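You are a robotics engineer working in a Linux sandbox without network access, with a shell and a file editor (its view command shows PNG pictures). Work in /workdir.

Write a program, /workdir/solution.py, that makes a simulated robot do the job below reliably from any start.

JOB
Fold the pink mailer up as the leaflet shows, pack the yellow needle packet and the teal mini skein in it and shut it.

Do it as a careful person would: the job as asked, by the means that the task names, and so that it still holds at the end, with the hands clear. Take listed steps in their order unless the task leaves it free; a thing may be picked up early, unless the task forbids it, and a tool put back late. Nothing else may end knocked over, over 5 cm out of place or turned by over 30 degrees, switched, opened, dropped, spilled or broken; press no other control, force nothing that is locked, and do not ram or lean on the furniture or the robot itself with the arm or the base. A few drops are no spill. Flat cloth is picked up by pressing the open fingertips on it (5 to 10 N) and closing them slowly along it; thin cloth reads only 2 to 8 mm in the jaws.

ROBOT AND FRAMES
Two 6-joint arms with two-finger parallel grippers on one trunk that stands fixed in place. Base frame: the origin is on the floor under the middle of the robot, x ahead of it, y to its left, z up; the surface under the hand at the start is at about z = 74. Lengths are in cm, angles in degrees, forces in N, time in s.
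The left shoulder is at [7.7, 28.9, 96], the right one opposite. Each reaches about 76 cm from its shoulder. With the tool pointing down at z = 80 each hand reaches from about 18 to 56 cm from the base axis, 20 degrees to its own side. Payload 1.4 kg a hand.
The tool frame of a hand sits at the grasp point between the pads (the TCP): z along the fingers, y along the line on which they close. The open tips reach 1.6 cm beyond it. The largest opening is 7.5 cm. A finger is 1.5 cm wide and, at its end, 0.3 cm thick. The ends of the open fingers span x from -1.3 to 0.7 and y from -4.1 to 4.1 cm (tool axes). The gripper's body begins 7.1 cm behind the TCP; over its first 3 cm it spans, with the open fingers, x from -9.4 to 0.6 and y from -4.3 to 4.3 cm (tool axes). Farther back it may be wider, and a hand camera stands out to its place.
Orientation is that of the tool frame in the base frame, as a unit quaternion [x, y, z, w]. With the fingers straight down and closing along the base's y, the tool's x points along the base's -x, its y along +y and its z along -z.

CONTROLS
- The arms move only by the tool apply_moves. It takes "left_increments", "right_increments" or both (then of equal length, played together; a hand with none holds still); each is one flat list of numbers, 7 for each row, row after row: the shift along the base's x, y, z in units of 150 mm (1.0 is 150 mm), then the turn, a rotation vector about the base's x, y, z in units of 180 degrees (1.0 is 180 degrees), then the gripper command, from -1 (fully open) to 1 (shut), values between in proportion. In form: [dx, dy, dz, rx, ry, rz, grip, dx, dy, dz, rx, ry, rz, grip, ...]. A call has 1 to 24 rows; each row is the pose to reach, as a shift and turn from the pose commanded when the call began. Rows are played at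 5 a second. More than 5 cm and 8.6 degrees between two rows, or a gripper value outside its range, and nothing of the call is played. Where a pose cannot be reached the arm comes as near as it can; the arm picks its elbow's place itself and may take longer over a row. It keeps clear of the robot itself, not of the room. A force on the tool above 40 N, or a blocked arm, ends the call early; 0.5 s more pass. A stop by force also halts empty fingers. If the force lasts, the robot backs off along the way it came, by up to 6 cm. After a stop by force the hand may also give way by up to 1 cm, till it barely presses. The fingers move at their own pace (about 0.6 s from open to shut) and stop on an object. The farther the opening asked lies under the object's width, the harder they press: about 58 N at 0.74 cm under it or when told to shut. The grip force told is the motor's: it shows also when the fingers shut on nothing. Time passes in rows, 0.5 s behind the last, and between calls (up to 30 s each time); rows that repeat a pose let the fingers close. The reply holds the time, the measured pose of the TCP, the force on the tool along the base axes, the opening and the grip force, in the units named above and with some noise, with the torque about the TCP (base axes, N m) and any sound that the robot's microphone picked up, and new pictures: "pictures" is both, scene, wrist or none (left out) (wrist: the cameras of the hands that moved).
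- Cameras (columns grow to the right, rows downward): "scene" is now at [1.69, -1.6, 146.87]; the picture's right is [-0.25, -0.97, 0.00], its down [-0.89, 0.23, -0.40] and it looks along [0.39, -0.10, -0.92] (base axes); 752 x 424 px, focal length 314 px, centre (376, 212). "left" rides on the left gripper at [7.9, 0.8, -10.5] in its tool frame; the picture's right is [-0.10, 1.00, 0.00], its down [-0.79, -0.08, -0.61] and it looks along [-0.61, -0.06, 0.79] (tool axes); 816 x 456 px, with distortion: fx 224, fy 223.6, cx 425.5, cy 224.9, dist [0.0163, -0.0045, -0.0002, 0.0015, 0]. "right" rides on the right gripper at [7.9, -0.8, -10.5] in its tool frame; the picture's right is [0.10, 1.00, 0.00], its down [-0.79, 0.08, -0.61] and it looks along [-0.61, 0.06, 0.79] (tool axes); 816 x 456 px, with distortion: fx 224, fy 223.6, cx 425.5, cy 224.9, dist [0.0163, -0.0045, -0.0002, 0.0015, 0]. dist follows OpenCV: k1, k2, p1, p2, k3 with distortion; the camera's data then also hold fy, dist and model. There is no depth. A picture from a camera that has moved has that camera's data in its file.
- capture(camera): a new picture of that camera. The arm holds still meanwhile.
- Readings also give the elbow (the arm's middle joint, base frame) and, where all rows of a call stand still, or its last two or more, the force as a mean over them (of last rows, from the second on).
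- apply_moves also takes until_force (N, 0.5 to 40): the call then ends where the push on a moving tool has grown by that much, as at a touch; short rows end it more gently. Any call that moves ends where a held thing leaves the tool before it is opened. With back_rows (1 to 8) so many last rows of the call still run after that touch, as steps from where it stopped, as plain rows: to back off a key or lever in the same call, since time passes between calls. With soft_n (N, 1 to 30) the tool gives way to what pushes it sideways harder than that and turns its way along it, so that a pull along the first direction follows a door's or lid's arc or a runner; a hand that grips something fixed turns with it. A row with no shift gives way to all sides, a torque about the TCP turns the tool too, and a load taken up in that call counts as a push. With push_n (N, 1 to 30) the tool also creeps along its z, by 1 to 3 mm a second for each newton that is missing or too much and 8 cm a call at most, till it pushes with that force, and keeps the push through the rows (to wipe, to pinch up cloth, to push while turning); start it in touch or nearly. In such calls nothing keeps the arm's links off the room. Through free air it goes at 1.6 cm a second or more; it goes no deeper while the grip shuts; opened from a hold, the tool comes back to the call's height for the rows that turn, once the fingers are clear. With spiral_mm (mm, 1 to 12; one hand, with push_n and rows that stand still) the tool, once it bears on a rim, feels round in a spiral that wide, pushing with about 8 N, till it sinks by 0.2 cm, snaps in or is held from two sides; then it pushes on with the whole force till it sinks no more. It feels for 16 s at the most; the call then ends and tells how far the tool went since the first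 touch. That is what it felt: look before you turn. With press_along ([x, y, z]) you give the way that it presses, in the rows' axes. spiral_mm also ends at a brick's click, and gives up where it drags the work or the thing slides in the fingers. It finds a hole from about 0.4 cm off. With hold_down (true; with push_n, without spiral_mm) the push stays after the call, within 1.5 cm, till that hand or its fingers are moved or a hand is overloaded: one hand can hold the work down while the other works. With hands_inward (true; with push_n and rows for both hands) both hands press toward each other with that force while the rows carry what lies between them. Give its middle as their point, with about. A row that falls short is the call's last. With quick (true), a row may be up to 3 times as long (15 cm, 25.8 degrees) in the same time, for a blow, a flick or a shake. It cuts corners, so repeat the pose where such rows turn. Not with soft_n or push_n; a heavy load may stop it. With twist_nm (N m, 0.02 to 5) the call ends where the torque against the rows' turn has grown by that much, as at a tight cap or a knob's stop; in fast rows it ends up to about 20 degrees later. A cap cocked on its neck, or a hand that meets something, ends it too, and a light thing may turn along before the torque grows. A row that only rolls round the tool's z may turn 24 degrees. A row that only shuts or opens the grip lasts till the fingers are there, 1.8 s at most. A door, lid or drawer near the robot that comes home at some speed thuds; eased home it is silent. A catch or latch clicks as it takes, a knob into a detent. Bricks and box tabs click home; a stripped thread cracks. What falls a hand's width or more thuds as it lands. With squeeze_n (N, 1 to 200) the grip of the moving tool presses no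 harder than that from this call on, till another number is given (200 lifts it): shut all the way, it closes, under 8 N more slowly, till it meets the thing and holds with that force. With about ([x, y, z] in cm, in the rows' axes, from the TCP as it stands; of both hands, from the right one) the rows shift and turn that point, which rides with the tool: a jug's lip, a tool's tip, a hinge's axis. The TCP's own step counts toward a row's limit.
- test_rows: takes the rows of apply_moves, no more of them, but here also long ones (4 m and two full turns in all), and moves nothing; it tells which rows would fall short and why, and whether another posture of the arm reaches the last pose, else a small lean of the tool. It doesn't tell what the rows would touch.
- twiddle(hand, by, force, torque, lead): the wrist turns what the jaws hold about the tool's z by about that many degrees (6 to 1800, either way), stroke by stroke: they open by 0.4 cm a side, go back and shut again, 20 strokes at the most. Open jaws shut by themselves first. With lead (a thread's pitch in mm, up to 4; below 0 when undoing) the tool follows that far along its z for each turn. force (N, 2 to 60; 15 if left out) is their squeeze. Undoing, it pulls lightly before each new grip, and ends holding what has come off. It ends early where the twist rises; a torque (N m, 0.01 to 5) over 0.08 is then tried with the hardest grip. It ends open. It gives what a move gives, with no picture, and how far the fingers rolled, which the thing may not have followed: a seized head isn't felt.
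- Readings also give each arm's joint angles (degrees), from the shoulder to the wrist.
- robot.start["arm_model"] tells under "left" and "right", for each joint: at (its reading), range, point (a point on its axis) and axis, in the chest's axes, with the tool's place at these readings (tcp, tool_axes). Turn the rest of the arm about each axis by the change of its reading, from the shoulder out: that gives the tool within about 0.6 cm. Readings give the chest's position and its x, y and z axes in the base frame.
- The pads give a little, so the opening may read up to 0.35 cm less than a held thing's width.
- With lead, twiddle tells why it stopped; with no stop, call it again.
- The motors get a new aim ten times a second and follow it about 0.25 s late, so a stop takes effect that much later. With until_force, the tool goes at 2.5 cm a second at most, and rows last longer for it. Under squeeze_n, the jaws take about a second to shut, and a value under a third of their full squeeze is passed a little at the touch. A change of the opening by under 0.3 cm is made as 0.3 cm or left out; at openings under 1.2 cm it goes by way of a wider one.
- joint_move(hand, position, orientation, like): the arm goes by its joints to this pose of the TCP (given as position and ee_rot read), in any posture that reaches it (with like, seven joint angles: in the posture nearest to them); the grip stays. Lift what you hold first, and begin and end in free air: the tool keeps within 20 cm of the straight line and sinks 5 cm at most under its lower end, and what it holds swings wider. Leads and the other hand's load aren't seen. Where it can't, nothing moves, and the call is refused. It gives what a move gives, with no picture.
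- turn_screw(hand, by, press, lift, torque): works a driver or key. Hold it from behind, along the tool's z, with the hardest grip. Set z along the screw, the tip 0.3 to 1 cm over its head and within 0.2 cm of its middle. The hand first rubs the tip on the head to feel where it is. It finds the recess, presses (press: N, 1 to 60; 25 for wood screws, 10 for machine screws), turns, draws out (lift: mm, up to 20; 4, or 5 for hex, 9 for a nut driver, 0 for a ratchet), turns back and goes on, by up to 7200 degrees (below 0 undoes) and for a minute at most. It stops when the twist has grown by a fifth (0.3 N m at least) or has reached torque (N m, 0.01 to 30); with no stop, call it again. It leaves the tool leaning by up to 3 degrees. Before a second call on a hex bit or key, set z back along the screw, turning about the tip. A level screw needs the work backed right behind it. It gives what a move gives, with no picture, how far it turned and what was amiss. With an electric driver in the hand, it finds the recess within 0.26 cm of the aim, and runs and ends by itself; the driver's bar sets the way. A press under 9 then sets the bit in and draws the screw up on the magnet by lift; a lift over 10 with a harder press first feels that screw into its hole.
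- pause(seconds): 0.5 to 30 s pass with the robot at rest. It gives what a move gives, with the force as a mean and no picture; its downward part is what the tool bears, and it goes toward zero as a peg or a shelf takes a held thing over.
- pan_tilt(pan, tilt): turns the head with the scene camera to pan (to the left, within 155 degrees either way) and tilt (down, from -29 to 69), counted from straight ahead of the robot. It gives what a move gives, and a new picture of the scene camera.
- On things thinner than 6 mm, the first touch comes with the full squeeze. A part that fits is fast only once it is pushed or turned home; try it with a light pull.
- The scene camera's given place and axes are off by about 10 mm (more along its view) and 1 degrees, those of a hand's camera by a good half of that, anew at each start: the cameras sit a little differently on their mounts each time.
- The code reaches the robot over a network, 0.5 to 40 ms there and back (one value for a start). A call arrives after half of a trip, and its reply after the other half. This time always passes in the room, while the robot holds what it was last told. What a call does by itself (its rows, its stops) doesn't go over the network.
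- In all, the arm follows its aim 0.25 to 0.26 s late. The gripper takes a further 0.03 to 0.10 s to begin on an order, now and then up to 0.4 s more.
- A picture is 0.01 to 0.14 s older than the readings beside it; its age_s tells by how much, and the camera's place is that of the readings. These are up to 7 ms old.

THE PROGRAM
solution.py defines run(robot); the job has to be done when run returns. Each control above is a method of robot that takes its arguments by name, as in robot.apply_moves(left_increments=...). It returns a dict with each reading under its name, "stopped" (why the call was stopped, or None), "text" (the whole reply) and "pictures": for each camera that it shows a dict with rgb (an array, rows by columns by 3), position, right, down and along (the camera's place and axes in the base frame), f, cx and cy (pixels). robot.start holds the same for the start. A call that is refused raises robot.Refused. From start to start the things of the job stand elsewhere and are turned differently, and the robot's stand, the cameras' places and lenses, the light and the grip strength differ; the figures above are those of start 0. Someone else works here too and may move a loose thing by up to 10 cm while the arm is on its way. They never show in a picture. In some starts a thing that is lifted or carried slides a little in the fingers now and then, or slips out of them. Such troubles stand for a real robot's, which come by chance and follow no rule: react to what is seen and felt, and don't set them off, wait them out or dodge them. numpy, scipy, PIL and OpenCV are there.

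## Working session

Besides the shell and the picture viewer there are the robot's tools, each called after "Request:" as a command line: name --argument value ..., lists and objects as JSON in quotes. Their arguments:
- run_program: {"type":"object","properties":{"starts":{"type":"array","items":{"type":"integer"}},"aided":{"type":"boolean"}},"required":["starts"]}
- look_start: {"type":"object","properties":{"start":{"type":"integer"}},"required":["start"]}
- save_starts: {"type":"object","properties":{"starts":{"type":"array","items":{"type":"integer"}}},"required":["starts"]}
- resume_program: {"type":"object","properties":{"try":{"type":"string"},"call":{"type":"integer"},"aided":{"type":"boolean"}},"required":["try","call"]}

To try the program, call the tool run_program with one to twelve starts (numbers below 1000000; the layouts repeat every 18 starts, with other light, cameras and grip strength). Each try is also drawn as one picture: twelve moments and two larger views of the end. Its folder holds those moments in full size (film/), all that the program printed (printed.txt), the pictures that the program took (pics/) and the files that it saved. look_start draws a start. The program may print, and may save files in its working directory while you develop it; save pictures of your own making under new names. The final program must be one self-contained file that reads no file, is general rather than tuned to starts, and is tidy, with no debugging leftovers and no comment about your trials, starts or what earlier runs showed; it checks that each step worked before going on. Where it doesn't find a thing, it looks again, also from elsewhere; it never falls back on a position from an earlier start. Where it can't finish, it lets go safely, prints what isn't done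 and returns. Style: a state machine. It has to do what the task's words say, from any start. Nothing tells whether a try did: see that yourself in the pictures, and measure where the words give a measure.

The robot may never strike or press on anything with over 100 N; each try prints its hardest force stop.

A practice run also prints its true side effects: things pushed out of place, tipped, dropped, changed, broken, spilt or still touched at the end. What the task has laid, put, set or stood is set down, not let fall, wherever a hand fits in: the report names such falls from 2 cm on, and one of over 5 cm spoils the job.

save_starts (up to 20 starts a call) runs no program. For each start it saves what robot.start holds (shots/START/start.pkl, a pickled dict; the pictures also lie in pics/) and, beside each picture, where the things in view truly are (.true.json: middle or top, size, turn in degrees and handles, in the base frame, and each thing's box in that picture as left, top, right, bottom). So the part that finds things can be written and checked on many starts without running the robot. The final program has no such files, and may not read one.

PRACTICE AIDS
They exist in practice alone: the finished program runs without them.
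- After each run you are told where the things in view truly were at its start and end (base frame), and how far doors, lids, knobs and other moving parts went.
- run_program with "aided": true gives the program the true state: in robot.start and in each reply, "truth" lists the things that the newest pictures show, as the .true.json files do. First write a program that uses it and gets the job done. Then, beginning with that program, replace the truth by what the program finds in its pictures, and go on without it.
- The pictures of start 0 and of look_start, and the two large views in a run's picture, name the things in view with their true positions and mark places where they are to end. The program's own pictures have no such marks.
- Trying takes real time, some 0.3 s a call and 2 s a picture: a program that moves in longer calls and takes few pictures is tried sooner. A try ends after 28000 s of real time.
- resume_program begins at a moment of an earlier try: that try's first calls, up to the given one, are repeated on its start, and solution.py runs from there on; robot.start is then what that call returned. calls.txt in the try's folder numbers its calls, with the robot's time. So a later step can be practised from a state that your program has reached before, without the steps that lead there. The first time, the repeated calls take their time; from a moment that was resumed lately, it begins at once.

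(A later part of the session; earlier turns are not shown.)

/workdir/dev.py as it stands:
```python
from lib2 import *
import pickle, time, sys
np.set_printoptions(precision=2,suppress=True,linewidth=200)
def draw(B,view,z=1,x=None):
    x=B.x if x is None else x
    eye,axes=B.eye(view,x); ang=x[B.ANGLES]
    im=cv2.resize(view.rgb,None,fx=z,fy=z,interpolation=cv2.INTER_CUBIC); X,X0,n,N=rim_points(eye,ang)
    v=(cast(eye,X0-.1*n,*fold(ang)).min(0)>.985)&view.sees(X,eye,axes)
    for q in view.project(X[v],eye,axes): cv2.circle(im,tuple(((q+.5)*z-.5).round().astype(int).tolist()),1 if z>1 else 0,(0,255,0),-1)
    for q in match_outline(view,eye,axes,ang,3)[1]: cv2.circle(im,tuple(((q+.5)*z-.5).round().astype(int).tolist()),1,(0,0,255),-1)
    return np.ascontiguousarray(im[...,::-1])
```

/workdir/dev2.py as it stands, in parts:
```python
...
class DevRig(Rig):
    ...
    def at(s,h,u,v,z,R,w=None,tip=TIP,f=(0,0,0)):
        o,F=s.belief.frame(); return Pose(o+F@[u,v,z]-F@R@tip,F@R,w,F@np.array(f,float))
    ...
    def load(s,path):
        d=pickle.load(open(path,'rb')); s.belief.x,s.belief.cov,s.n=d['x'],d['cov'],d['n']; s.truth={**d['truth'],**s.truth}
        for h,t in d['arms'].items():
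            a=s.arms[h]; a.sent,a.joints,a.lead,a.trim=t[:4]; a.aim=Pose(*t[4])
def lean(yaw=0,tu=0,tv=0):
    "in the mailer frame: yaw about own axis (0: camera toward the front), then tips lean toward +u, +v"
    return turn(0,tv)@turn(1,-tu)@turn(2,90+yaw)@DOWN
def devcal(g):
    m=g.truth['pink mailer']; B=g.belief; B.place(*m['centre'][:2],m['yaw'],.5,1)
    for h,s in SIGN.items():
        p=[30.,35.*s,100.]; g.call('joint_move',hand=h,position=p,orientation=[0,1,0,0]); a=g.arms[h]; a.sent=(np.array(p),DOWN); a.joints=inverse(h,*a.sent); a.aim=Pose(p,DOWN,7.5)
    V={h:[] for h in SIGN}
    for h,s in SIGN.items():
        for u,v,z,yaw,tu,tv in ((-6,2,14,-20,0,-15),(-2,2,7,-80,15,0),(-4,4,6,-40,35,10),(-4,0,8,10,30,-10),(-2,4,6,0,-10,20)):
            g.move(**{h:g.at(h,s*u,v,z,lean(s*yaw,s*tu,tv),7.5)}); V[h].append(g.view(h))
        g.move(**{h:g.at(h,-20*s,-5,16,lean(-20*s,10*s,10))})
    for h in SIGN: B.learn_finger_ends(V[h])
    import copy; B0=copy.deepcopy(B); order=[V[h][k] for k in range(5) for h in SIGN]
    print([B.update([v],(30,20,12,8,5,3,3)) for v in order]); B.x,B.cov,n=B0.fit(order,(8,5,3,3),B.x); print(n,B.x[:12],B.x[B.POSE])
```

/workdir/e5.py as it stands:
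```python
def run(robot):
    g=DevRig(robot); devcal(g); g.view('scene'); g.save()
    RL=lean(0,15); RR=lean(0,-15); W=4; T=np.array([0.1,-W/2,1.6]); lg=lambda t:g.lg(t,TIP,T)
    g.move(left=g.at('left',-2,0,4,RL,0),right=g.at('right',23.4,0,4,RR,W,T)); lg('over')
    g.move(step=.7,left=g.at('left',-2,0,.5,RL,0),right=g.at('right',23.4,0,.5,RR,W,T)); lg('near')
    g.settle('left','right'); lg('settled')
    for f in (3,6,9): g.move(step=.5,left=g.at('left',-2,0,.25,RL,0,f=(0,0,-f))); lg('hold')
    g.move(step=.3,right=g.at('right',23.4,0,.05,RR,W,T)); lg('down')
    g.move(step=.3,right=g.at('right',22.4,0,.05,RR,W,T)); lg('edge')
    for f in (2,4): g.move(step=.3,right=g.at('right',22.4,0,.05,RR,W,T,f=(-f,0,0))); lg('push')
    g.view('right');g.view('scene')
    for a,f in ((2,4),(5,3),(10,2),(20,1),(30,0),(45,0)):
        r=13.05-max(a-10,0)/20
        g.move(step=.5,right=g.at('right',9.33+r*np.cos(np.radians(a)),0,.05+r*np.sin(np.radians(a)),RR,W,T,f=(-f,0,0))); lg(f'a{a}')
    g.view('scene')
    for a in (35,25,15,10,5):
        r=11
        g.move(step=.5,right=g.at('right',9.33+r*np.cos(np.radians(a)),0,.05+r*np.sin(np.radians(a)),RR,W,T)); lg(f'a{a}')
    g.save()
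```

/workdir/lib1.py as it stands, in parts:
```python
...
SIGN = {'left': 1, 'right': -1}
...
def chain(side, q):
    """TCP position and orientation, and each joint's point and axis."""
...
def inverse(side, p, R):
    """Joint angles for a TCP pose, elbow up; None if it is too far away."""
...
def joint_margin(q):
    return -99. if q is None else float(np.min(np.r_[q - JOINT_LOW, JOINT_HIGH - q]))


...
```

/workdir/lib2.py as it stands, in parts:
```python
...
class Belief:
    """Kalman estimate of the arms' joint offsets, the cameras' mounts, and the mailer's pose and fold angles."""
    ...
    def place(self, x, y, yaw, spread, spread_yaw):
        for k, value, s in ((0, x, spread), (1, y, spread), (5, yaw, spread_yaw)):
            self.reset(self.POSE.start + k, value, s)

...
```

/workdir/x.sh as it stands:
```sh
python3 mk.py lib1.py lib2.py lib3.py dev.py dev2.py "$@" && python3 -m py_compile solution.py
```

View /workdir/start0/pics/000_scene.png

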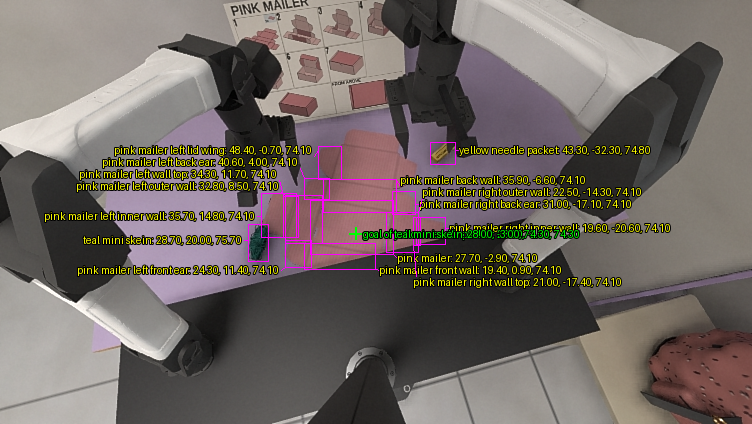

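```bash
cd /workdir && ls v runs runs/* | head -120; python3 tab.py | head -40
```

```text
runs:
002_start5
003_start5
004_start5
005_start5
006_start5
007_start16
007_start5
008_start5

runs/002_start5:
calls.txt
film
film.png
pics
printed.txt
solution.py

runs/003_start5:
calls.txt
film
film.png
pics
printed.txt
solution.py

runs/004_start5:
calls.txt
film
film.png
pics
printed.txt
solution.py

runs/005_start5:
calls.txt
film
film.png
pics
printed.txt
solution.py

runs/006_start5:
calls.txt
film
film.png
pics
printed.txt
solution.py

runs/007_start16:
cal.pkl
calls.txt
film
film.png
pics
printed.txt
solution.py

runs/007_start5:
cal.pkl
calls.txt
film
film.png
pics
printed.txt
solution.py

runs/008_start5:
calls.txt
film
film.png
pics
printed.txt
solution.py

v:
a.png
b.png
scenes0.png
scenes1.png
scenes2.png
0 mailer [27.7, -2.9, 74.1] [18.6, 11.8, 0.3] -114.0 | pk [[43.3, -32.3, 74.8], [8.5, 2.4, 1.7], 119.0] | sk [[28.7, 20.0, 75.7], [8.8, 3.5, 3.6], -19.0, 22] L [32.07, 10.09, 95.21] R [28.02, -18.2, 102.66] [-0.0, -0.0, 96.0] [  1.7  -1.6 146.9] 313.8 (424, 752, 3) 224.0 (456, 816, 3)
{'name': 'pink mailer inside', 'top': [28.0, -3.0, 74.3], 'size': [14.2, 9.1], 'yaw': -114.0}
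1 mailer [26.3, -0.5, 74.1] [18.6, 11.8, 0.3] -117.0 | pk [[25.5, -37.2, 74.8], [8.5, 2.4, 1.7], 64.0] | sk [[29.9, 27.1, 75.7], [8.8, 3.5, 3.6], -49.0, 22] L [31.15, 12.35, 95.17] R [30.09, -14.55, 101.09] [0.01, -0.01, 96.0] [  1.2  -0.7 146.4] 316.5 (424, 752, 3) 224.0 (456, 816, 3)
{'name': 'pink mailer inside', 'top': [26.7, -0.7, 74.3], 'size': [14.2, 9.1], 'yaw': -117.0}
2 mailer [41.0, -11.4, 74.1] [18.6, 11.8, 0.3] 11.0 | pk [[42.4, -32.3, 74.8], [8.5, 2.4, 1.7], 80.0] | sk [[51.5, 20.5, 75.7], [8.8, 3.5, 3.6], -47.0, 22] L [28.98, 41.86, 95.12] R [33.01, -21.74, 98.64] [-0.0, -0.01, 96.0] [  2.5  -3.4 148.1] 288.9 (424, 752, 3) 224.0 (456, 816, 3)
3 mailer [33.8, 5.9, 74.1] [18.6, 11.8, 0.3] -65.0 | pk [[36.6, -28.6, 74.8], [8.5, 2.4, 1.7], 156.0] | sk [[24.3, 29.6, 75.7], [8.8, 3.5, 3.6], 22.0, 22] L [29.61, 15.4, 100.73] R [30.98, -12.32, 99.58] [-0.02, -0.02, 95.99] [  1.8   0.6 146.8] 341.2 (424, 752, 3) 224.0 (456, 816, 3)
4 mailer [29.6, 8.3, 74.1] [18.6, 11.8, 0.3] -76.0 | pk [[27.3, -31.0, 74.8], [8.5, 2.4, 1.7], -89.0] | sk [[34.8, 32.9, 75.7], [8.8, 3.5, 3.6], 11.0, 22] L [33.37, 21.52, 98.87] R [26.64, -7.11, 100.2] [0.0, 0.0, 95.98] [  1.8   0.2 146.8] 328.3 (424, 752, 3) 224.0 (456, 816, 3)
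5 mailer [42.8, 6.5, 74.1] [18.6, 11.8, 0.3] -79.0 | pk [[42.2, -33.4, 74.8], [8.5, 2.4, 1.7], -81.0] | sk [[39.0, 33.6, 75.7], [8.8, 3.5, 3.6], -26.0, 22] L [33.69, 20.92, 95.16] R [34.73, -49.9, 95.15] [0.01, -0.01, 96.0] [  2.6   0.3 147.4] 352.5 (424, 752, 3) 224.0 (456, 816, 3)
6 mailer [42.3, -0.2, 74.1] [18.6, 11.8, 0.3] -72.0 | pk [[32.3, -41.0, 74.8], [8.5, 2.4, 1.7], -42.0] | sk [[47.6, 26.1, 75.7], [8.8, 3.5, 3.6], -33.0, 22] L [25.92, 8.79, 100.87] R [29.46, -15.73, 101.67] [0.0, -0.0, 96.01] [  2.4  -1.4 147.4] 297.9 (424, 752, 3) 224.0 (456, 816, 3)
7 mailer [40.5, -11.2, 74.1] [18.6, 11.8, 0.3] -17.0 | pk [[40.0, -31.7, 74.8], [8.5, 2.4, 1.7], 141.0] | sk [[43.9, 28.1, 75.7], [8.8, 3.5, 3.6], 6.0, 22] L [27.02, 5.21, 98.3] R [28.4, -56.83, 95.35] [0.02, 0.01, 96.02] [ 2.400e+00 -1.000e-01  1.473e+02] 343.9 (424, 752, 3) 224.0 (456, 816, 3)
8 mailer [37.1, -2.2, 74.1] [18.6, 11.8, 0.3] -121.0 | pk [[47.2, -37.4, 74.8], [8.5, 2.4, 1.7], 99.0] | sk [[35.7, 25.6, 75.7], [8.8, 3.5, 3.6], -24.0, 22] L [26.03, 8.8, 99.22] R [35.87, -16.08, 95.32] [0.0, -0.0, 96.01] [  2.3  -1.2 147.3] 296.1 (424, 752, 3) 224.0 (456, 816, 3)
9 mailer [40.9, 14.4, 74.1] [18.6, 11.8, 0.3] -106.0 | pk [[25.2, -20.4, 74.8], [8.5, 2.4, 1.7], -150.0] | sk [[53.7, 39.8, 75.7], [8.8, 3.5, 3.6], -22.0, 22] L [20.45, 51.67, 100.18] R [27.42, -1.47, 95.21] [0.01, -0.03, 95.99] [  2.1   1.4 147.2] 333.3 (424, 752, 3) 224.0 (456, 816, 3)
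10 mailer [44.5, 8.6, 74.1] [18.6, 11.8, 0.3] -55.0 | pk [[67.4, -16.7, 74.8], [8.5, 2.4, 1.7], 169.0] | sk [[62.2, 34.1, 75.7], [8.8, 3.5, 3.6], -27.0, 22] L [23.14, 49.03, 99.13] R [35.93, -47.62, 95.04] [0.0, 0.02, 96.0] [  2.6   3.4 148.2] 295.5 (424, 752, 3) 224.0 (456, 816, 3)
11 mailer [45.9, 5.2, 74.1] [18.6, 11.8, 0.3] -154.0 | pk [[40.9, -27.5, 74.8], [8.5, 2.4, 1.7], -150.0] | sk [[41.2, 26.1, 75.7], [8.8, 3.5, 3.6], -36.0, 22] L [24.86, 47.28, 100.72] R [32.28, -8.56, 95.34] [0.01, -0.02, 95.99] [  3.4   1.5 148.4] 262.6 (424, 752, 3) 224.0 (456, 816, 3)
12 mailer [43.4, 0.4, 74.1] [18.6, 11.8, 0.3] -160.0 | pk [[46.4, -37.1, 74.8], [8.5, 2.4, 1.7], 10.0] | sk [[50.6, 23.7, 75.7], [8.8, 3.5, 3.6], 23.0, 22] L [26.8, 45.0, 98.91] R [30.48, -13.39, 97.41] [-0.0, 0.0, 96.02] [  3.1  -0.9 147.9] 330.3 (424, 752, 3) 224.0 (456, 816, 3)
13 mailer [46.7, 12.5, 74.1] [18.6, 11.8, 0.3] -131.0 | pk [[47.0, -12.0, 74.8], [8.5, 2.4, 1.7], -40.0] | sk [[52.3, 33.0, 75.7], [8.8, 3.5, 3.6], -1.0, 22] L [21.76, 50.93, 100.03] R [29.32, -41.16, 95.01] [-0.01, -0.01, 96.0] [  3.1  -1.1 148. ] 270.3 (424, 752, 3) 224.0 (456, 816, 3)
14 mailer [32.1, 10.7, 74.1] [18.6, 11.8, 0.3] 178.0 | pk [[44.0, -29.4, 74.8], [8.5, 2.4, 1.7], -24.0] | sk [[36.5, 28.6, 75.7], [8.8, 3.5, 3.6], -5.0, 22] L [28.9, 16.88, 100.83] R [26.06, -8.22, 102.0] [-0.01, 0.0, 96.0] [  2.   -0.8 147. ] 257.6 (424, 752, 3) 224.0 (456, 816, 3)
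15 mailer [46.5, -0.2, 74.1] [18.6, 11.8, 0.3] -119.0 | pk [[37.9, -28.8, 74.8], [8.5, 2.4, 1.7], -152.0] | sk [[57.7, 27.2, 75.7], [8.8, 3.5, 3.6], -41.0, 22] L [26.26, 46.14, 95.21] R [31.05, -12.32, 95.22] [-0.01, 0.0, 96.0] [  3.6  -1.  148.5] 295.0 (424, 752, 3) 224.0 (456, 816, 3)
16 mailer [44.3, -10.8, 74.1] [18.6, 11.8, 0.3] -82.0 | pk [[45.7, -45.0, 74.8], [8.5, 2.4, 1.7], -60.0] | sk [[58.7, 28.5, 75.7], [8.8, 3.5, 3.6], -9.0, 22] L [36.64, 46.51, 95.05] R [37.23, -23.36, 95.17] [-0.02, 0.0, 96.0] [  3.4  -2.8 148.8] 331.1 (424, 752, 3) 224.0 (456, 816, 3)
17 mailer [39.5, 3.2, 74.1] [18.6, 11.8, 0.3] -134.0 | pk [[32.9, -31.3, 74.8], [8.5, 2.4, 1.7], -143.0] | sk [[43.0, 35.7, 75.7], [8.8, 3.5, 3.6], -33.0, 22] L [37.6, 24.16, 95.3] R [26.15, -7.76, 100.25] [0.01, -0.01, 96.01] [  2.3   0.2 147.2] 315.4 (424, 752, 3) 224.0 (456, 816, 3)
pink mailer left outer wall    15 [-12.5    0.02   0.    -9.33   0.     0.     0.     1.     0.     0.     0.     0.    90.     0.  ] 0.07
pink mailer left wall top      12 [-15.99   0.02   0.   -15.62   0.03   0.     0.     1.     0.     0.     0.     0.    90.     0.  ] 0.08
pink mailer left inner wall    11 [-19.41   0.02   0.   -16.33   0.03   0.     0.     1.     0.   -21.75   0.01   0.    90.     0.  ] 0.12
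pink mailer left front ear     16 [-11.62  -8.91   0.    -8.99  -9.13   0.     0.     1.     0.   -13.7   -8.52   0.    90.     0.  ] 0.08
pink mailer left back ear      14 [-11.62   8.92   0.    -8.98   9.13   0.     0.     1.     0.   -13.69   8.54   0.    90.     0.  ] 0.08
pink mailer front wall         16 [-0.02 -9.03  0.   -0.01 -5.9   0.   -1.    0.    0.    0.    0.    0.   90.    0.  ] 0.05
pink mailer back wall          16 [ 0.02  9.06  0.    0.    5.9   0.    1.   -0.    0.    0.    0.    0.   90.    0.  ] 0.06
pink mailer right back ear     13 [11.63  8.89  0.    9.01  9.1   0.   -0.   -1.    0.   13.71  8.5   0.   90.    0.  ] 0.09
pink mailer left lid wing      10 [-10.55  18.02   0.    -8.2   17.8    0.     0.     1.     0.   -12.77  19.24   0.    90.     0.  ] 0.12
pink mailer right outer wall   15 [12.5  -0.02  0.    9.33 -0.02  0.   -0.   -1.    0.    0.    0.    0.   90.    0.  ] 0.05
pink mailer right wall top     14 [15.97 -0.04  0.   15.63 -0.04  0.   -0.   -1.    0.    0.    0.    0.   90.    0.  ] 0.09
pink mailer right inner wall   13 [19.41 -0.04  0.   16.32 -0.04  0.   -0.   -1.    0.   21.73 -0.05  0.   90.    0.  ] 0.11
pink mailer right lid wing     9 [10.56 18.    0.    8.24 17.76  0.   -0.   -1.    0.   12.85 19.19  0.   90.    0.  ] 0.12
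pink mailer right front ear    13 [11.59 -8.95  0.    8.97 -9.14  0.   -0.   -1.    0.   13.66 -8.55  0.   90.    0.  ] 0.06
pink mailer tuck flap          5 [-0.03 26.45  0.   -0.06 23.64  0.    1.   -0.    0.   -0.05 28.44  0.   90.    0.  ] 0.16
pink mailer lid                8 [ 0.05 17.94  0.    0.01 12.21  0.    1.   -0.    0.    0.    0.    0.   90.    0.  ] 0.12
```

```bash
cd /workdir && cat > t6.py <<'E'
from dev2 import *
class G(DevRig):
    def __init__(s): s.belief=Belief()
g=G(); g.belief.place(42.8,6.5,-79,.5,1)
for h,s in SIGN.items():
  for u,v,z,yaw,tu,tv in ((-6,-4,12,-20,0,0),(-2,2,7,-80,15,0),(-4,4,6,-40,35,10),(-4,0,8,10,30,0),(-2,4,6,0,-10,20),(-20,-5,16,-20,10,10)):
    P=g.at(h,s*u,v,z,lean(s*yaw,s*tu,tv),7.5); q=inverse(h,P.p,P.R); print(h,P.p,q,joint_margin(q))
for h,P in (('left',g.at('left',-2,0,4,lean(0,15),0)),('right',g.at('right',23.4,0,0,lean(0,-15),0)),('right',g.at('right',17,0,9,lean(0,-15),0))):
    q=inverse(h,P.p,P.R); print(h,P.p,q,joint_margin(q))
E
python3 t6.py
```

```text
left [37.83 11.61 87.6 ] [27.81 33.33 85.2  61.47 90.   18.81] 26.52590766851469
left [44.34  9.16 82.57] [ 27.78  40.99  83.37  46.12  78.36 -40.25] 41.88378027592499
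left [45.64 12.01 81.34] [ 15.47  33.37 105.27  15.96  63.25 -10.56] 61.254156947629774
left [41.98 11.25 83.38] [ 13.32  33.39 102.58  30.65  62.89  37.55] 57.345171103971154
left [45.96  8.87 81.51] [ 31.82  46.59  76.63  48.84 110.87  43.12] 39.158122212843224
left [33.85 25.38 91.57] [  5.98   2.01 116.64  48.89  83.33  -3.17] 39.105537919794685
right [40.1 -0.1 87.6] [40.34 58.61 40.88 80.51 90.    9.34] 7.486902060365111
right [45.22  4.61 82.57] [ 40.89  69.86  29.36  73.18  77.03 -49.24] 14.820166981590859
right [47.5   2.46 81.34] [ 30.35  54.83  66.    37.27  60.39 -17.95] 50.72716397436308
right [43.82  1.79 83.38] [28.54 56.57 60.61 52.95 61.53 30.05] 35.05318023665221
right [46.62  5.49 81.51] None -99.0
right [ 41.58 -14.36  91.57] [21.38 25.42 87.28 55.68 81.95 -9.68] 32.322176087499116
left [42.44  8.89 79.55] [21.89 42.98 90.18 38.56 77.45 33.8 ] 49.43978406220444
right [ 47.44 -16.86  75.55] [11.83 59.1  69.38 51.29 75.    0.86] 36.70556285324672
right [ 46.22 -10.58  84.55] [19.47 52.45 60.63 64.66 75.17  8.77] 23.344317515712547
```

```bash
cd /workdir && python3 - <<'E'
import re
t=open('dev2.py').read()
t=t.replace("((-6,2,14,-20,0,-15),(-2,2,7,-80,15,0),(-4,4,6,-40,35,10),(-4,0,8,10,30,-10),(-2,4,6,0,-10,20))","((-10,-3,12,-20,0,0),(-9,1,7,-80,15,0),(-6,3,6,-40,35,10),(-6,0,8,10,30,0),(-9,0,6,0,-10,20))")
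open('dev2.py','w').write(t)
E
cat > t6.py <<'E'
from dev2 import *
class G(DevRig):
    def __init__(s): s.belief=Belief()
g=G(); g.belief.place(42.3,-.2,-72,.5,1)
for h,s in SIGN.items():
  for u,v,z,yaw,tu,tv in ((-10,-3,12,-20,0,0),(-9,1,7,-80,15,0),(-6,3,6,-40,35,10),(-6,0,8,10,30,0),(-9,0,6,0,-10,20),(-20,-5,16,-20,10,10)):
    P=g.at(h,s*u,v,z,lean(s*yaw,s*tu,tv),7.5); q=inverse(h,P.p,P.R); print(h,P.p,q,joint_margin(q))
for h,P in (('left',g.at('left',-2,0,4,lean(0,15),0)),('right',g.at('right',23.4,0,0,lean(0,-15),0)),('right',g.at('right',17,0,9,lean(0,-15),0))):
    q=inverse(h,P.p,P.R); print(h,P.p,q,joint_margin(q))
E
python3 t6.py; sh x.sh e5.py
```

```text
left [36.46  8.38 87.6 ] [31.99 33.77 84.49 61.74 90.   29.99] 26.259970881312086
left [40.39  8.98 82.57] [ 30.51  33.48  96.15  39.02  80.13 -30.5 ] 48.9844613989745
left [42.88  7.21 81.34] [ 24.01  29.6  112.62   6.53  70.67   4.3 ] 62.37771997589441
left [40.29  6.31 83.38] [ 21.19  29.74 109.32  20.9   67.2   53.27] 64.73266404776237
left [39.18  7.96 81.51] [ 37.68  37.94  91.73  47.46 112.09  56.89] 40.54104119090087
left [31.12 17.45 91.57] [ 22.8   -0.36 119.16  47.14  88.87  20.06] 40.85761021848384
right [ 42.62 -10.58  87.6 ] [28.91 45.22 65.3  69.49 90.   -9.09] 18.51415834035363
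right [46.15 -8.75 82.57] [ 27.59  47.61  71.44  58.4   75.21 -70.08] 29.60480859400552
right [47.12 -5.85 81.34] [ 21.68  49.72  74.7   43.08  55.72 -35.61] 44.92285410823153
right [44.5  -6.65 83.38] [19.58 55.07 63.2  60.82 60.01 11.83] 27.184682975713216
right [44.57 -8.63 81.51] [ 33.11  38.75  91.11  33.31 104.8   14.67] 54.6914686567641
right [ 43.63 -21.05  91.57] [ 11.5   26.76  85.16  59.27  78.94 -26.52] 28.73024655563404
left [41.65  2.13 79.55] [30.21 45.29 86.12 37.29 80.07 49.2 ] 50.71113074750413
right [ 49.75 -22.82  75.55] [  5.16  65.34  56.95  61.11  75.38 -13.28] 26.885639978963148
right [ 47.78 -16.73  84.55] [12.56 54.95 56.   70.51 75.07 -5.63] 17.49037071326481
```

Request:
run_program --starts '[6]' --aided true

```text
start 6: the program ran to its end; ended at 57 s after 52 calls; force stops 0; side effects: kit box is still touched; picture: runs/009_start6/film.png
truly, at the start (base frame, cm): pink mailer middle [42.3, -0.2, 74.1], turned -72.0 degrees; yellow needle packet middle [32.3, -41.0, 74.8], turned -42.0 degrees; pink mailer inside top [42.7, -0.1, 74.3], turned -72.0 degrees; teal mini skein middle [47.6, 26.1, 75.7], turned -33.0 degrees; pink mailer left front ear middle [30.3, 8.1, 74.1], turned to -0.0 degrees (shut 90.0, open 0.0); pink mailer right front ear middle [37.4, -14.0, 74.1], turned to -0.0 degrees (shut 90.0, open 0.0); pink mailer left outer wall middle [38.5, 11.7, 74.1], turned to -0.0 degrees (shut 90.0, open 0.0); pink mailer left wall top middle [37.4, 15.0, 74.1], turned to 0.0 degrees (shut 90.0, open 0.0); pink mailer left inner wall middle [36.4, 18.3, 74.1], turned to 0.0 degrees (shut 90.0, open 0.0); pink mailer front wall middle [33.8, -3.0, 74.1], turned to 0.0 degrees (shut 90.0, open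 0.0); pink mailer right outer wall middle [46.2, -12.1, 74.1], turned to -0.0 degrees (shut 90.0, open 0.0); pink mailer right wall top middle [47.3, -15.4, 74.1], turned to 0.0 degrees (shut 90.0, open 0.0); pink mailer right inner wall middle [48.3, -18.7, 74.1], turned to 0.0 degrees (shut 90.0, open 0.0); pink mailer left back ear middle [47.3, 13.6, 74.1], turned to 0.0 degrees (shut 90.0, open 0.0); pink mailer back wall middle [51.0, 2.6, 74.1], turned to -0.0 degrees (shut 90.0, open 0.0); pink mailer right back ear middle [54.4, -8.5, 74.1], turned to 0.0 degrees (shut 90.0, open 0.0)
truly, at the end (base frame, cm): pink mailer middle [42.3, -0.2, 74.1], turned -72.0 degrees; pink mailer inside top [42.7, -0.1, 74.3], turned -72.0 degrees; teal mini skein middle [47.6, 26.1, 75.7], turned -33.0 degrees; pink mailer right inner wall middle [48.3, -18.7, 74.2], turned to -0.4 degrees (shut 90.0, open 0.0); pink mailer right wall top middle [47.3, -15.5, 74.2], turned to -0.6 degrees (shut 90.0, open 0.0); pink mailer right outer wall middle [46.2, -12.1, 74.2], turned to 0.8 degrees (shut 90.0, open 0.0); pink mailer back wall middle [51.0, 2.5, 74.1], turned to 0.0 degrees (shut 90.0, open 0.0); pink mailer front wall middle [33.8, -3.0, 74.1], turned to 0.0 degrees (shut 90.0, open 0.0); pink mailer left outer wall middle [38.5, 11.7, 74.1], turned to 0.0 degrees (shut 90.0, open 0.0); pink mailer right back ear middle [54.4, -8.6, 74.2], turned to 0.0 degrees (shut 90.0, open 0.0); pink mailer right front ear middle [37.4, -14.0, 74.2], turned to 0.0 degrees (shut 90.0, open 0.0); pink mailer left back ear middle [47.3, 13.6, 74.2], turned to 0.0 degrees (shut 90.0, open 0.0); pink mailer left front ear middle [30.3, 8.1, 74.2], turned to 0.0 degrees (shut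 90.0, open 0.0); pink mailer left wall top middle [37.4, 15.0, 74.2], turned to -0.0 degrees (shut 90.0, open 0.0); pink mailer left inner wall middle [36.4, 18.2, 74.2], turned to -0.0 degrees (shut 90.0, open 0.0); pink mailer lid middle [59.4, 5.3, 74.2], turned to -0.0 degrees (shut 90.0, open 0.0)
truly, parts that move: pink mailer left front ear turns from 90 (shut) to 0 (open) degrees: -0 at the start, -0 to -0 on the way, 0 at the end; pink mailer right front ear turns from 90 (shut) to 0 (open) degrees: -0 at the start, -0 to -0 on the way, 0 at the end; pink mailer left outer wall turns from 90 (shut) to 0 (open) degrees: -0 at the start, -0 to -0 on the way, 0 at the end; pink mailer left wall top turns from 90 (shut) to 0 (open) degrees: 0 at the start, 0 to 0 on the way, -0 at the end; pink mailer left inner wall turns from 90 (shut) to 0 (open) degrees: 0 at the start, 0 to 0 on the way, -0 at the end; pink mailer front wall turns from 90 (shut) to 0 (open) degrees: 0 at the start, 0 to 0 on the way, 0 at the end; pink mailer right outer wall turns from 90 (shut) to 0 (open) degrees: -0 at the start, -0 to 9.4 on the way, 0.8 at the end; pink mailer right wall top turns from 90 (shut) to 0 (open) degrees: 0 at the start, -0.6 to 10.1 on the way, -0.6 at the end
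[193, 180, 176, 175, 170, 164, 140, 144, 139, 140]
1608 [ 0.   -0.08  0.2   1.52 -0.67 -1.17  0.17  0.39  0.4   0.6  -1.14  2.62] [ 42.36  -0.28  74.     0.01  -0.01 -72.06]
saved 25
26 over L [-1.87  0.05  4.1 ] [-1 -1  0] R [23.32 -0.05  4.1 ] [-1 -2  0] [42.3, -0.2, 74.1] 0 
27 near L [-1.85 -0.15  0.52] [-1  0  1] R [23.2  -0.04  0.45] [ 0 -2  0] [42.3, -0.2, 74.1] 0 
31 settled L [-2.05  0.05  0.6 ] [ 0  0 -1] R [23.38  0.07  0.72] [-1  0 -1] [42.3, -0.2, 74.1] 0 
32 hold L [-2.38 -0.26 -0.  ] [-4  2 20] R [23.27 -0.05  0.75] [ 0  1 -1] [42.3, -0.2, 74.1] 0 
33 hold L [-2.56 -0.47 -0.27] [-5  1 29] R [23.28 -0.05  0.75] [ 0  1 -1] [42.3, -0.2, 74.1] 0 
34 hold L [-2.87 -0.73 -0.81] [-5  3 33] R [23.28 -0.06  0.75] [0 1 0] [42.3, -0.2, 74.1] 0 
35 down L [-2.87 -0.74 -0.81] [-4  3 32] R [23.3   0.29 -0.07] [ 1 -2  1] [42.3, -0.2, 74.1] 0 
36 edge L [-2.87 -0.74 -0.81] [-4  2 33] R [22.44  0.46 -0.02] [2 3 2] [42.3, -0.2, 74.1] 0 
37 push L [-2.87 -0.74 -0.81] [-5  3 34] R [22.07  0.39 -0.03] [5 3 1] [42.3, -0.2, 74.1] 0 
38 push L [-2.87 -0.74 -0.81] [-5  2 35] R [21.89  0.37  0.  ] [8 3 1] [42.3, -0.2, 74.1] 0 
41 a2 L [-2.87 -0.74 -0.81] [-4  3 33] R [21.87  0.3   0.45] [8 4 0] [42.3, -0.2, 74.1] 0 ROW=2
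42 a5 L [-2.87 -0.74 -0.81] [-5  3 32] R [21.93  0.28  1.17] [4 3 1] [42.3, -0.2, 74.1] 0 RIW=2 ROW=3 RWT=2
43 a10 L [-2.87 -0.74 -0.81] [-5  2 33] R [21.87  0.29  2.25] [2 4 0] [42.3, -0.2, 74.1] 0 RIW=4 ROW=6 RWT=4
44 a20 L [-2.87 -0.74 -0.81] [-4  1 33] R [21.21  0.3   4.24] [ 4  1 -1] [42.3, -0.2, 74.1] 0 RIW=9 ROW=9 RWT=10
45 a30 L [-2.86 -0.74 -0.81] [-4  3 33] R [19.36  0.07  6.16] [ 0  1 -1] [42.3, -0.2, 74.1] 0 ROW=1
46 a45 L [-2.86 -0.74 -0.81] [-4  2 32] R [16.95  0.14  8.15] [ 0  1 -1] [42.3, -0.2, 74.1] 0 ROW=1
48 a35 L [-2.86 -0.74 -0.81] [-5  3 33] R [18.19  0.47  6.28] [0 0 1] [42.3, -0.2, 74.1] 0 ROW=1
49 a25 L [-2.86 -0.74 -0.81] [-4  1 32] R [19.16  0.42  4.59] [-1  0  0] [42.3, -0.2, 74.1] 0 ROW=1
50 a15 L [-2.84 -0.75 -0.81] [-5  3 34] R [19.86  0.42  2.79] [0 0 1] [42.3, -0.2, 74.1] 0 ROW=1
51 a10 L [-2.84 -0.75 -0.81] [-4  3 33] R [20.06  0.39  1.91] [ 0 -1  1] [42.3, -0.2, 74.1] 0 ROW=1
52 a5 L [-2.84 -0.75 -0.81] [-4  2 32] R [20.21  0.35  0.88] [-1  1  1] [42.3, -0.2, 74.1] 0 ROW=1
saved 52
```

View /workdir/runs/009_start6/film.png

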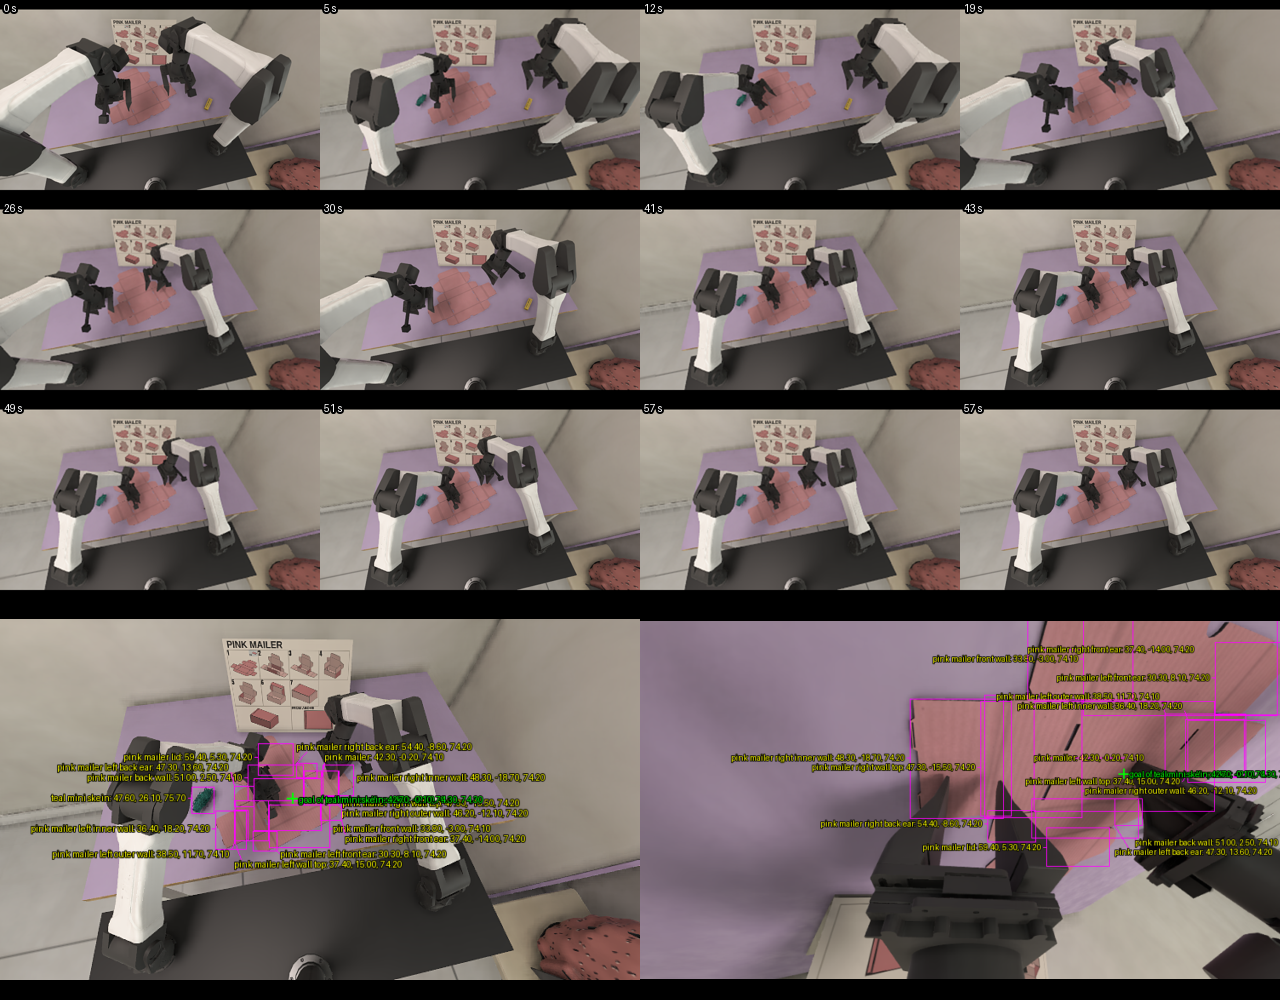

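```bash
cd /workdir && ls runs/009_start6 runs/009_start6/pics && python3 - <<'E'
from dev2 import *
d=pickle.load(open('runs/009_start6/ck52.pkl','rb'))
for n,h,qs,qr,qa,lead,F,T,ff in d['logq']:
    if n<26: continue
    p,R,P,A=chain(h,qr)
    tq=np.cross(A,p-P)@F/100+A@T
    print(n,h[0],'sent-read',qs-qr,'aim-read',qa-qr,'tq',tq,'F',F.round(0))
E
```

```text
runs/009_start6:
calls.txt
ck25.pkl
ck52.pkl
film
film.png
pics
printed.txt
solution.py

runs/009_start6/pics:
000_left.json
000_left.png
000_right.json
000_right.png
000_scene.json
000_scene.png
005_left.json
005_left.png
007_left.json
007_left.png
009_left.json
009_left.png
012_left.json
012_left.png
014_left.json
014_left.png
018_right.json
018_right.png
020_right.json
020_right.png
022_right.json
022_right.png
025_right.json
025_right.png
027_right.json
027_right.png
029_scene.json
029_scene.png
045_right.json
045_right.png
046_scene.json
046_scene.png
054_scene.json
054_scene.png
26 l sent-read [ 0.08  0.41 -0.31  0.75 -0.68  1.33] aim-read [ 0.    0.11 -0.01  0.24  0.17  0.03] tq [ 0.29  0.24  0.46  0.29 -0.07 -0.07] F [-1.  0. -0.]
26 r sent-read [-0.02  0.31 -0.17  0.74 -0.52  1.11] aim-read [ 0.06  0.01  0.13 -0.31  0.33 -0.19] tq [ 0.21  0.28  0.58  0.48 -0.04  0.  ] F [-2.  0.  0.]
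27 l sent-read [ 0.    0.44 -0.11 -0.56 -0.47  0.53] aim-read [-0.07  0.14 -0.41  0.49  0.38 -0.77] tq [-0.3  -0.4  -0.14  0.05  0.05  0.01] F [0. 1. 1.]
27 r sent-read [-0.07  0.66 -0.55 -0.31 -0.39  0.54] aim-read [ 0.01  0.36 -0.85  0.74  0.46 -0.76] tq [0.01 0.24 0.58 0.51 0.07 0.01] F [-2. -0.  0.]
28 l sent-read [-0.04  0.26 -0.07  0.39  0.44 -0.72] aim-read [ 0.04 -0.14  0.23 -0.66 -0.41  0.58] tq [ 0.24 -0.16  0.55  0.54 -0.18  0.02] F [-2.  1.  2.]
28 r sent-read [ 0.05  0.69 -0.98  1.09  0.58 -0.46] aim-read [ 0.12  0.14 -0.68  0.04 -0.27  0.84] tq [ 0.08  0.14  0.53  0.46 -0.03  0.04] F [-2. -0.  0.]
29 l sent-read [-0.14 -0.35  0.59 -1.13 -0.77  0.82] aim-read [-0.08 -0.15  0.29 -0.08  0.08 -0.48] tq [-0.26 -0.01 -0.47 -0.4   0.18  0.02] F [ 2. -1. -1.]
29 r sent-read [ 0.11  0.67 -1.11  0.78 -0.53  0.9 ] aim-read [ 0.02  0.02 -0.33 -0.29  0.32 -0.4 ] tq [ 0.16  0.27  0.26  0.11 -0.03 -0.  ] F [-1.  0. -0.]
30 l sent-read [-0.11 -0.36  0.2  -0.38 -0.34 -0.95] aim-read [ 0.   -0.05 -0.3   0.73  0.45  0.35] tq [-0.39 -0.38 -0.74 -0.45  0.13  0.08] F [ 2. -1.  0.]
30 r sent-read [-0.05  0.39 -0.18 -0.74  0.53 -0.78] aim-read [-0.15 -0.27  0.83  0.29 -0.32  0.52] tq [-0.13  0.09  0.63  0.67  0.05  0.08] F [-2. -1.  1.]
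31 l sent-read [-0.16 -0.31  0.23  0.38  0.47  0.85] aim-read [-0.04  0.04  0.32 -0.62 -0.43 -0.45] tq [ 0.01  0.27  0.17  0.03  0.   -0.03] F [-0.  0. -1.]
31 r sent-read [ 0.03 -0.13  0.46  0.27 -0.63  0.9 ] aim-read [ 0.09 -0.2   0.87 -0.81  0.22 -0.4 ] tq [ 0.59  0.24  0.04 -0.1  -0.2   0.  ] F [ 0.  1. -1.]
32 l sent-read [-0.04  1.07  0.65 -1.1   1.87  0.3 ] aim-read [ 0.07 -0.13 -0.37 -0.49 -0.1  -0.79] tq [-1.66 -8.15 -4.03 -0.14 -0.45  0.04] F [ 1.  4. 20.]
33 l sent-read [ 0.19  1.49  1.27 -1.01  3.63  0.08] aim-read [ 0.3  -0.65 -0.25 -0.88  0.61 -0.79] tq [ -1.54 -11.74  -5.37   0.16  -1.05   0.09] F [-1.  5. 29.]
34 l sent-read [ 0.33  2.03  0.97  0.17  4.99 -0.2 ] aim-read [ 0.45 -1.03 -1.07 -0.2   0.9  -0.86] tq [ -2.15 -13.76  -6.81  -0.27  -1.13   0.06] F [ 1.  5. 33.]
35 r sent-read [-0.05  0.02  0.59 -1.13 -0.51  0.65] aim-read [ 0.01 -0.65  0.99 -0.1   0.34 -0.65] tq [-0.27 -0.11  0.39  0.52  0.1  -0.05] F [-2. -1.  1.]
36 r sent-read [ 0.13 -0.44  0.55 -0.78 -0.88  0.61] aim-read [ 0.02 -0.5   0.96  0.24 -0.03 -0.69] tq [-0.77 -1.25 -1.24 -0.61  0.25 -0.09] F [ 3. -1.  2.]
37 r sent-read [ 0.44 -0.08 -0.07  0.09 -2.56  0.92] aim-read [-0.29 -0.19  0.27  0.67  0.32 -0.88] tq [-1.98 -1.13 -1.33 -0.79  0.76 -0.2 ] F [ 4. -4.  1.]
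38 r sent-read [ 0.8   0.    0.01  0.41 -4.7   1.39] aim-read [-0.56 -0.15  0.27  0.56  0.2  -0.91] tq [-3.33 -1.17 -1.39 -0.8   1.3  -0.31] F [ 5. -6.  1.]
41 r sent-read [ 0.61 -0.23 -0.16  1.97 -5.17  1.58] aim-read [-0.75 -0.39  0.7   0.02 -0.26 -0.72] tq [-3.46 -0.94 -1.71 -1.32  1.33 -0.38] F [ 7. -6. -0.]
42 r sent-read [ 0.43  0.21 -0.97  2.38 -4.15  1.31] aim-read [-0.62  0.08 -0.07  0.65 -0.26 -0.74] tq [-1.68 -1.25 -1.46 -0.84  0.69 -0.21] F [ 4. -3.  1.]
43 r sent-read [ 0.3  -0.09 -0.63  1.88 -2.92  1.27] aim-read [-0.43 -0.19  0.31  0.38 -0.04 -0.53] tq [-0.96 -0.65 -1.26 -0.99  0.41 -0.15] F [ 4. -1. -0.]
44 r sent-read [ 0.4  -0.54  0.05  1.09 -2.06  1.57] aim-read [-0.02 -0.62  1.03 -0.17 -0.19  0.02] tq [-1.64  0.06 -0.44 -0.56  0.66 -0.22] F [ 3. -3. -1.]
45 r sent-read [ 0.06 -0.26 -0.38  0.63  0.21  0.69] aim-read [-0.04 -0.32  0.63 -0.44  1.06 -0.61] tq [-0.18  0.29 -0.09 -0.31  0.11 -0.07] F [ 1. -0. -1.]
46 r sent-read [ 0.09 -0.53  0.19  0.32  0.14  0.72] aim-read [-0.02 -0.59  1.2  -0.75  0.99 -0.58] tq [-0.01  0.37 -0.12 -0.39  0.05 -0.04] F [ 1.  0. -1.]
48 r sent-read [ 0.08  0.48 -0.16 -0.24  0.35 -0.7 ] aim-read [ 0.14 -0.18  0.24  0.78  1.06  0.6 ] tq [-0.08 -0.22 -0.07  0.07  0.    0.01] F [-0. -0.  1.]
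49 r sent-read [ 0.03  0.3   0.09 -0.54  0.35 -0.72] aim-read [ 0.08 -0.36  0.49  0.48  0.88  0.58] tq [ 0.47  0.    0.02  0.01 -0.23  0.09] F [-0.  1.  0.]
50 r sent-read [ 0.09  0.31  0.1  -0.57  0.53 -0.66] aim-read [ 0.15 -0.36  0.51  0.45  0.91  0.64] tq [-0.25 -0.53 -0.22  0.08  0.    0.03] F [ 0. -0.  1.]
51 r sent-read [ 0.02  0.59 -0.3  -0.34  0.48 -0.62] aim-read [ 0.08 -0.07  0.11  0.68  0.8   0.68] tq [-0.16 -0.22  0.05  0.19  0.06 -0.03] F [-0. -1.  1.]
52 r sent-read [ 0.1   0.6  -0.52 -0.15  0.63 -0.54] aim-read [ 0.16 -0.06 -0.12  0.88  0.92  0.76] tq [ 0.22 -0.47 -0.34 -0.08 -0.12  0.06] F [0. 1. 1.]
```

```bash
cd /workdir && cut -c1-150 runs/009_start6/calls.txt | sed -n 20,32p; python3 crop.py v/a.png 2 1 0 0 816 456 runs/009_start6/pics/045_right.png runs/009_start6/pics/046_scene.png; cat crop.py; python3 - <<'E'
import sys; sys.path.insert(0,'/workdir')
from dev2 import *
d=pickle.load(open('runs/009_start6/ck52.pkl','rb'))
for n,h,qs,qr,qa,lead,F,T,ff in d['logq']:
    if n<26:
        p,R,P,A=chain(h,qr); tq=np.cross(A,p-P)@F/100+A@T
        print(n,h[0],'sent-read',qs-qr,'lead',lead,'tq',tq,'F',F.round(0))
E
```

```text
20 25.6 s apply_moves
21 25.6 s capture
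22 27.5 s apply_moves
23 27.5 s capture
24 29.3 s apply_moves
25 30.5 s capture
26 32.6 s apply_moves
27 34.2 s apply_moves
28 35.0 s apply_moves
29 35.7 s apply_moves
30 36.4 s apply_moves
31 37.1 s apply_moves
32 37.8 s apply_moves
import sys,cv2,numpy as np,os
# crop.py out cols zoom x0 y0 x1 y1 files
out,cols,z=sys.argv[1],int(sys.argv[2]),float(sys.argv[3]); x0,y0,x1,y1=map(int,sys.argv[4:8]); ims=[]
for f in sys.argv[8:]:
    im=cv2.resize(cv2.imread(f)[y0:y1,x0:x1],None,fx=z,fy=z,interpolation=cv2.INTER_CUBIC); im=(255*(im/255.)**0.7).astype(np.uint8)
    cv2.putText(im,os.path.basename(f)[:-4],(5,18),0,0.55,(0,255,255),2); ims.append(im)
while len(ims)%cols: ims.append(ims[0]*0)
cv2.imwrite(out,np.vstack([np.hstack(ims[i:i+cols]) for i in range(0,len(ims),cols)]))
3 l sent-read [ 0.17  0.28 -0.52  0.2   0.33  0.76] lead [ 0.08  0.3  -0.3  -1.05  0.    1.3 ] tq [-0.12 -0.29 -0.18  0.02 -0.03 -0.03] F [0. 0. 1.]
5 l sent-read [ 0.    0.18  0.29 -0.83 -0.73 -1.73] lead [-0.08  0.3   0.3  -1.05 -0.85 -1.3 ] tq [-0.11 -0.59 -0.42 -0.06  0.07 -0.01] F [0. 0. 2.]
7 l sent-read [-0.07 -0.38  0.26 -2.09 -0.7   1.79] lead [-0.08 -0.3   0.3  -1.05 -0.85  1.3 ] tq [-0.2  -0.17 -0.77 -0.47  0.14  0.  ] F [ 2. -1. -0.]
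9 l sent-read [-0.1  -0.44  0.38  0.25 -0.85  1.7 ] lead [-0.08 -0.3   0.3   1.05 -0.85  1.3 ] tq [-0.23  0.25 -0.17 -0.22  0.24 -0.  ] F [ 1. -0. -1.]
11 l sent-read [ 0.03  0.57 -0.46  1.25  1.74  0.88] lead [ 0.08  0.3  -0.3   1.05  0.85  1.3 ] tq [-0.01  0.45  0.91  0.57 -0.02 -0.14] F [-2.  2. -0.]
13 l sent-read [ 0.12 -0.16  0.05  0.68 -0.56 -0.78] lead [-0.08 -0.3   0.3   1.05 -0.85 -1.3 ] tq [-0.06 -0.06 -0.04 -0.02  0.02  0.  ] F [0. 0. 0.]
14 r sent-read [-0.1   0.34 -0.21  0.93  0.11 -0.69] lead [ 0.08  0.3  -0.3   1.05  0.   -1.3 ] tq [ 0.44  0.24  0.71  0.64 -0.14  0.04] F [-3. -0.  0.]
16 r sent-read [-0.09  0.41 -0.34 -0.28 -0.93 -1.81] lead [-0.08  0.3  -0.3  -1.01 -0.85 -1.3 ] tq [-0.    0.04  0.46  0.46  0.03  0.1 ] F [-2. -1.  0.]
18 r sent-read [-0.09 -0.45  0.33 -1.62 -1.18  1.76] lead [-0.08 -0.3   0.3  -1.05 -0.85  1.3 ] tq [ 0.06  0.35 -0.16 -0.34  0.09 -0.05] F [ 1.  1. -1.]
20 r sent-read [-0.12  0.08  0.22  0.52  0.41  1.51] lead [-0.08  0.3  -0.3   1.05  0.85  1.3 ] tq [ 0.55  0.18  0.79  0.7  -0.16  0.01] F [-3. -0.  0.]
22 r sent-read [ 0.13 -0.52  0.5  -1.61  1.81 -0.3 ] lead [ 0.08 -0.3   0.3  -1.05  0.85  0.54] tq [ 0.26  0.12 -0.41 -0.41 -0.17  0.06] F [ 1.  1. -1.]
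24 r sent-read [-0.28  0.37 -0.62  2.08 -1.32 -1.82] lead [-0.08  0.3  -0.3   1.05 -0.85 -1.3 ] tq [ 0.26  0.31  0.81  0.57 -0.1   0.07] F [-2.  0. -1.]Traceback (most recent call last):
  File "/workdir/crop.py", line 8, in <module>
    cv2.imwrite(out,np.vstack([np.hstack(ims[i:i+cols]) for i in range(0,len(ims),cols)]))
                               ~~~~~~~~~^^^^^^^^^^^^^^^
    return _nx.concatenate(arrs, 1, dtype=dtype, casting=casting)
           ~~~~~~~~~~~~~~~^^^^^^^^^^^^^^^^^^^^^^^^^^^^^^^^^^^^^^^
ValueError: all the input array dimensions except for the concatenation axis must match exactly, but along dimension 0, the array at index 0 has size 456 and the array at index 1 has size 424
```

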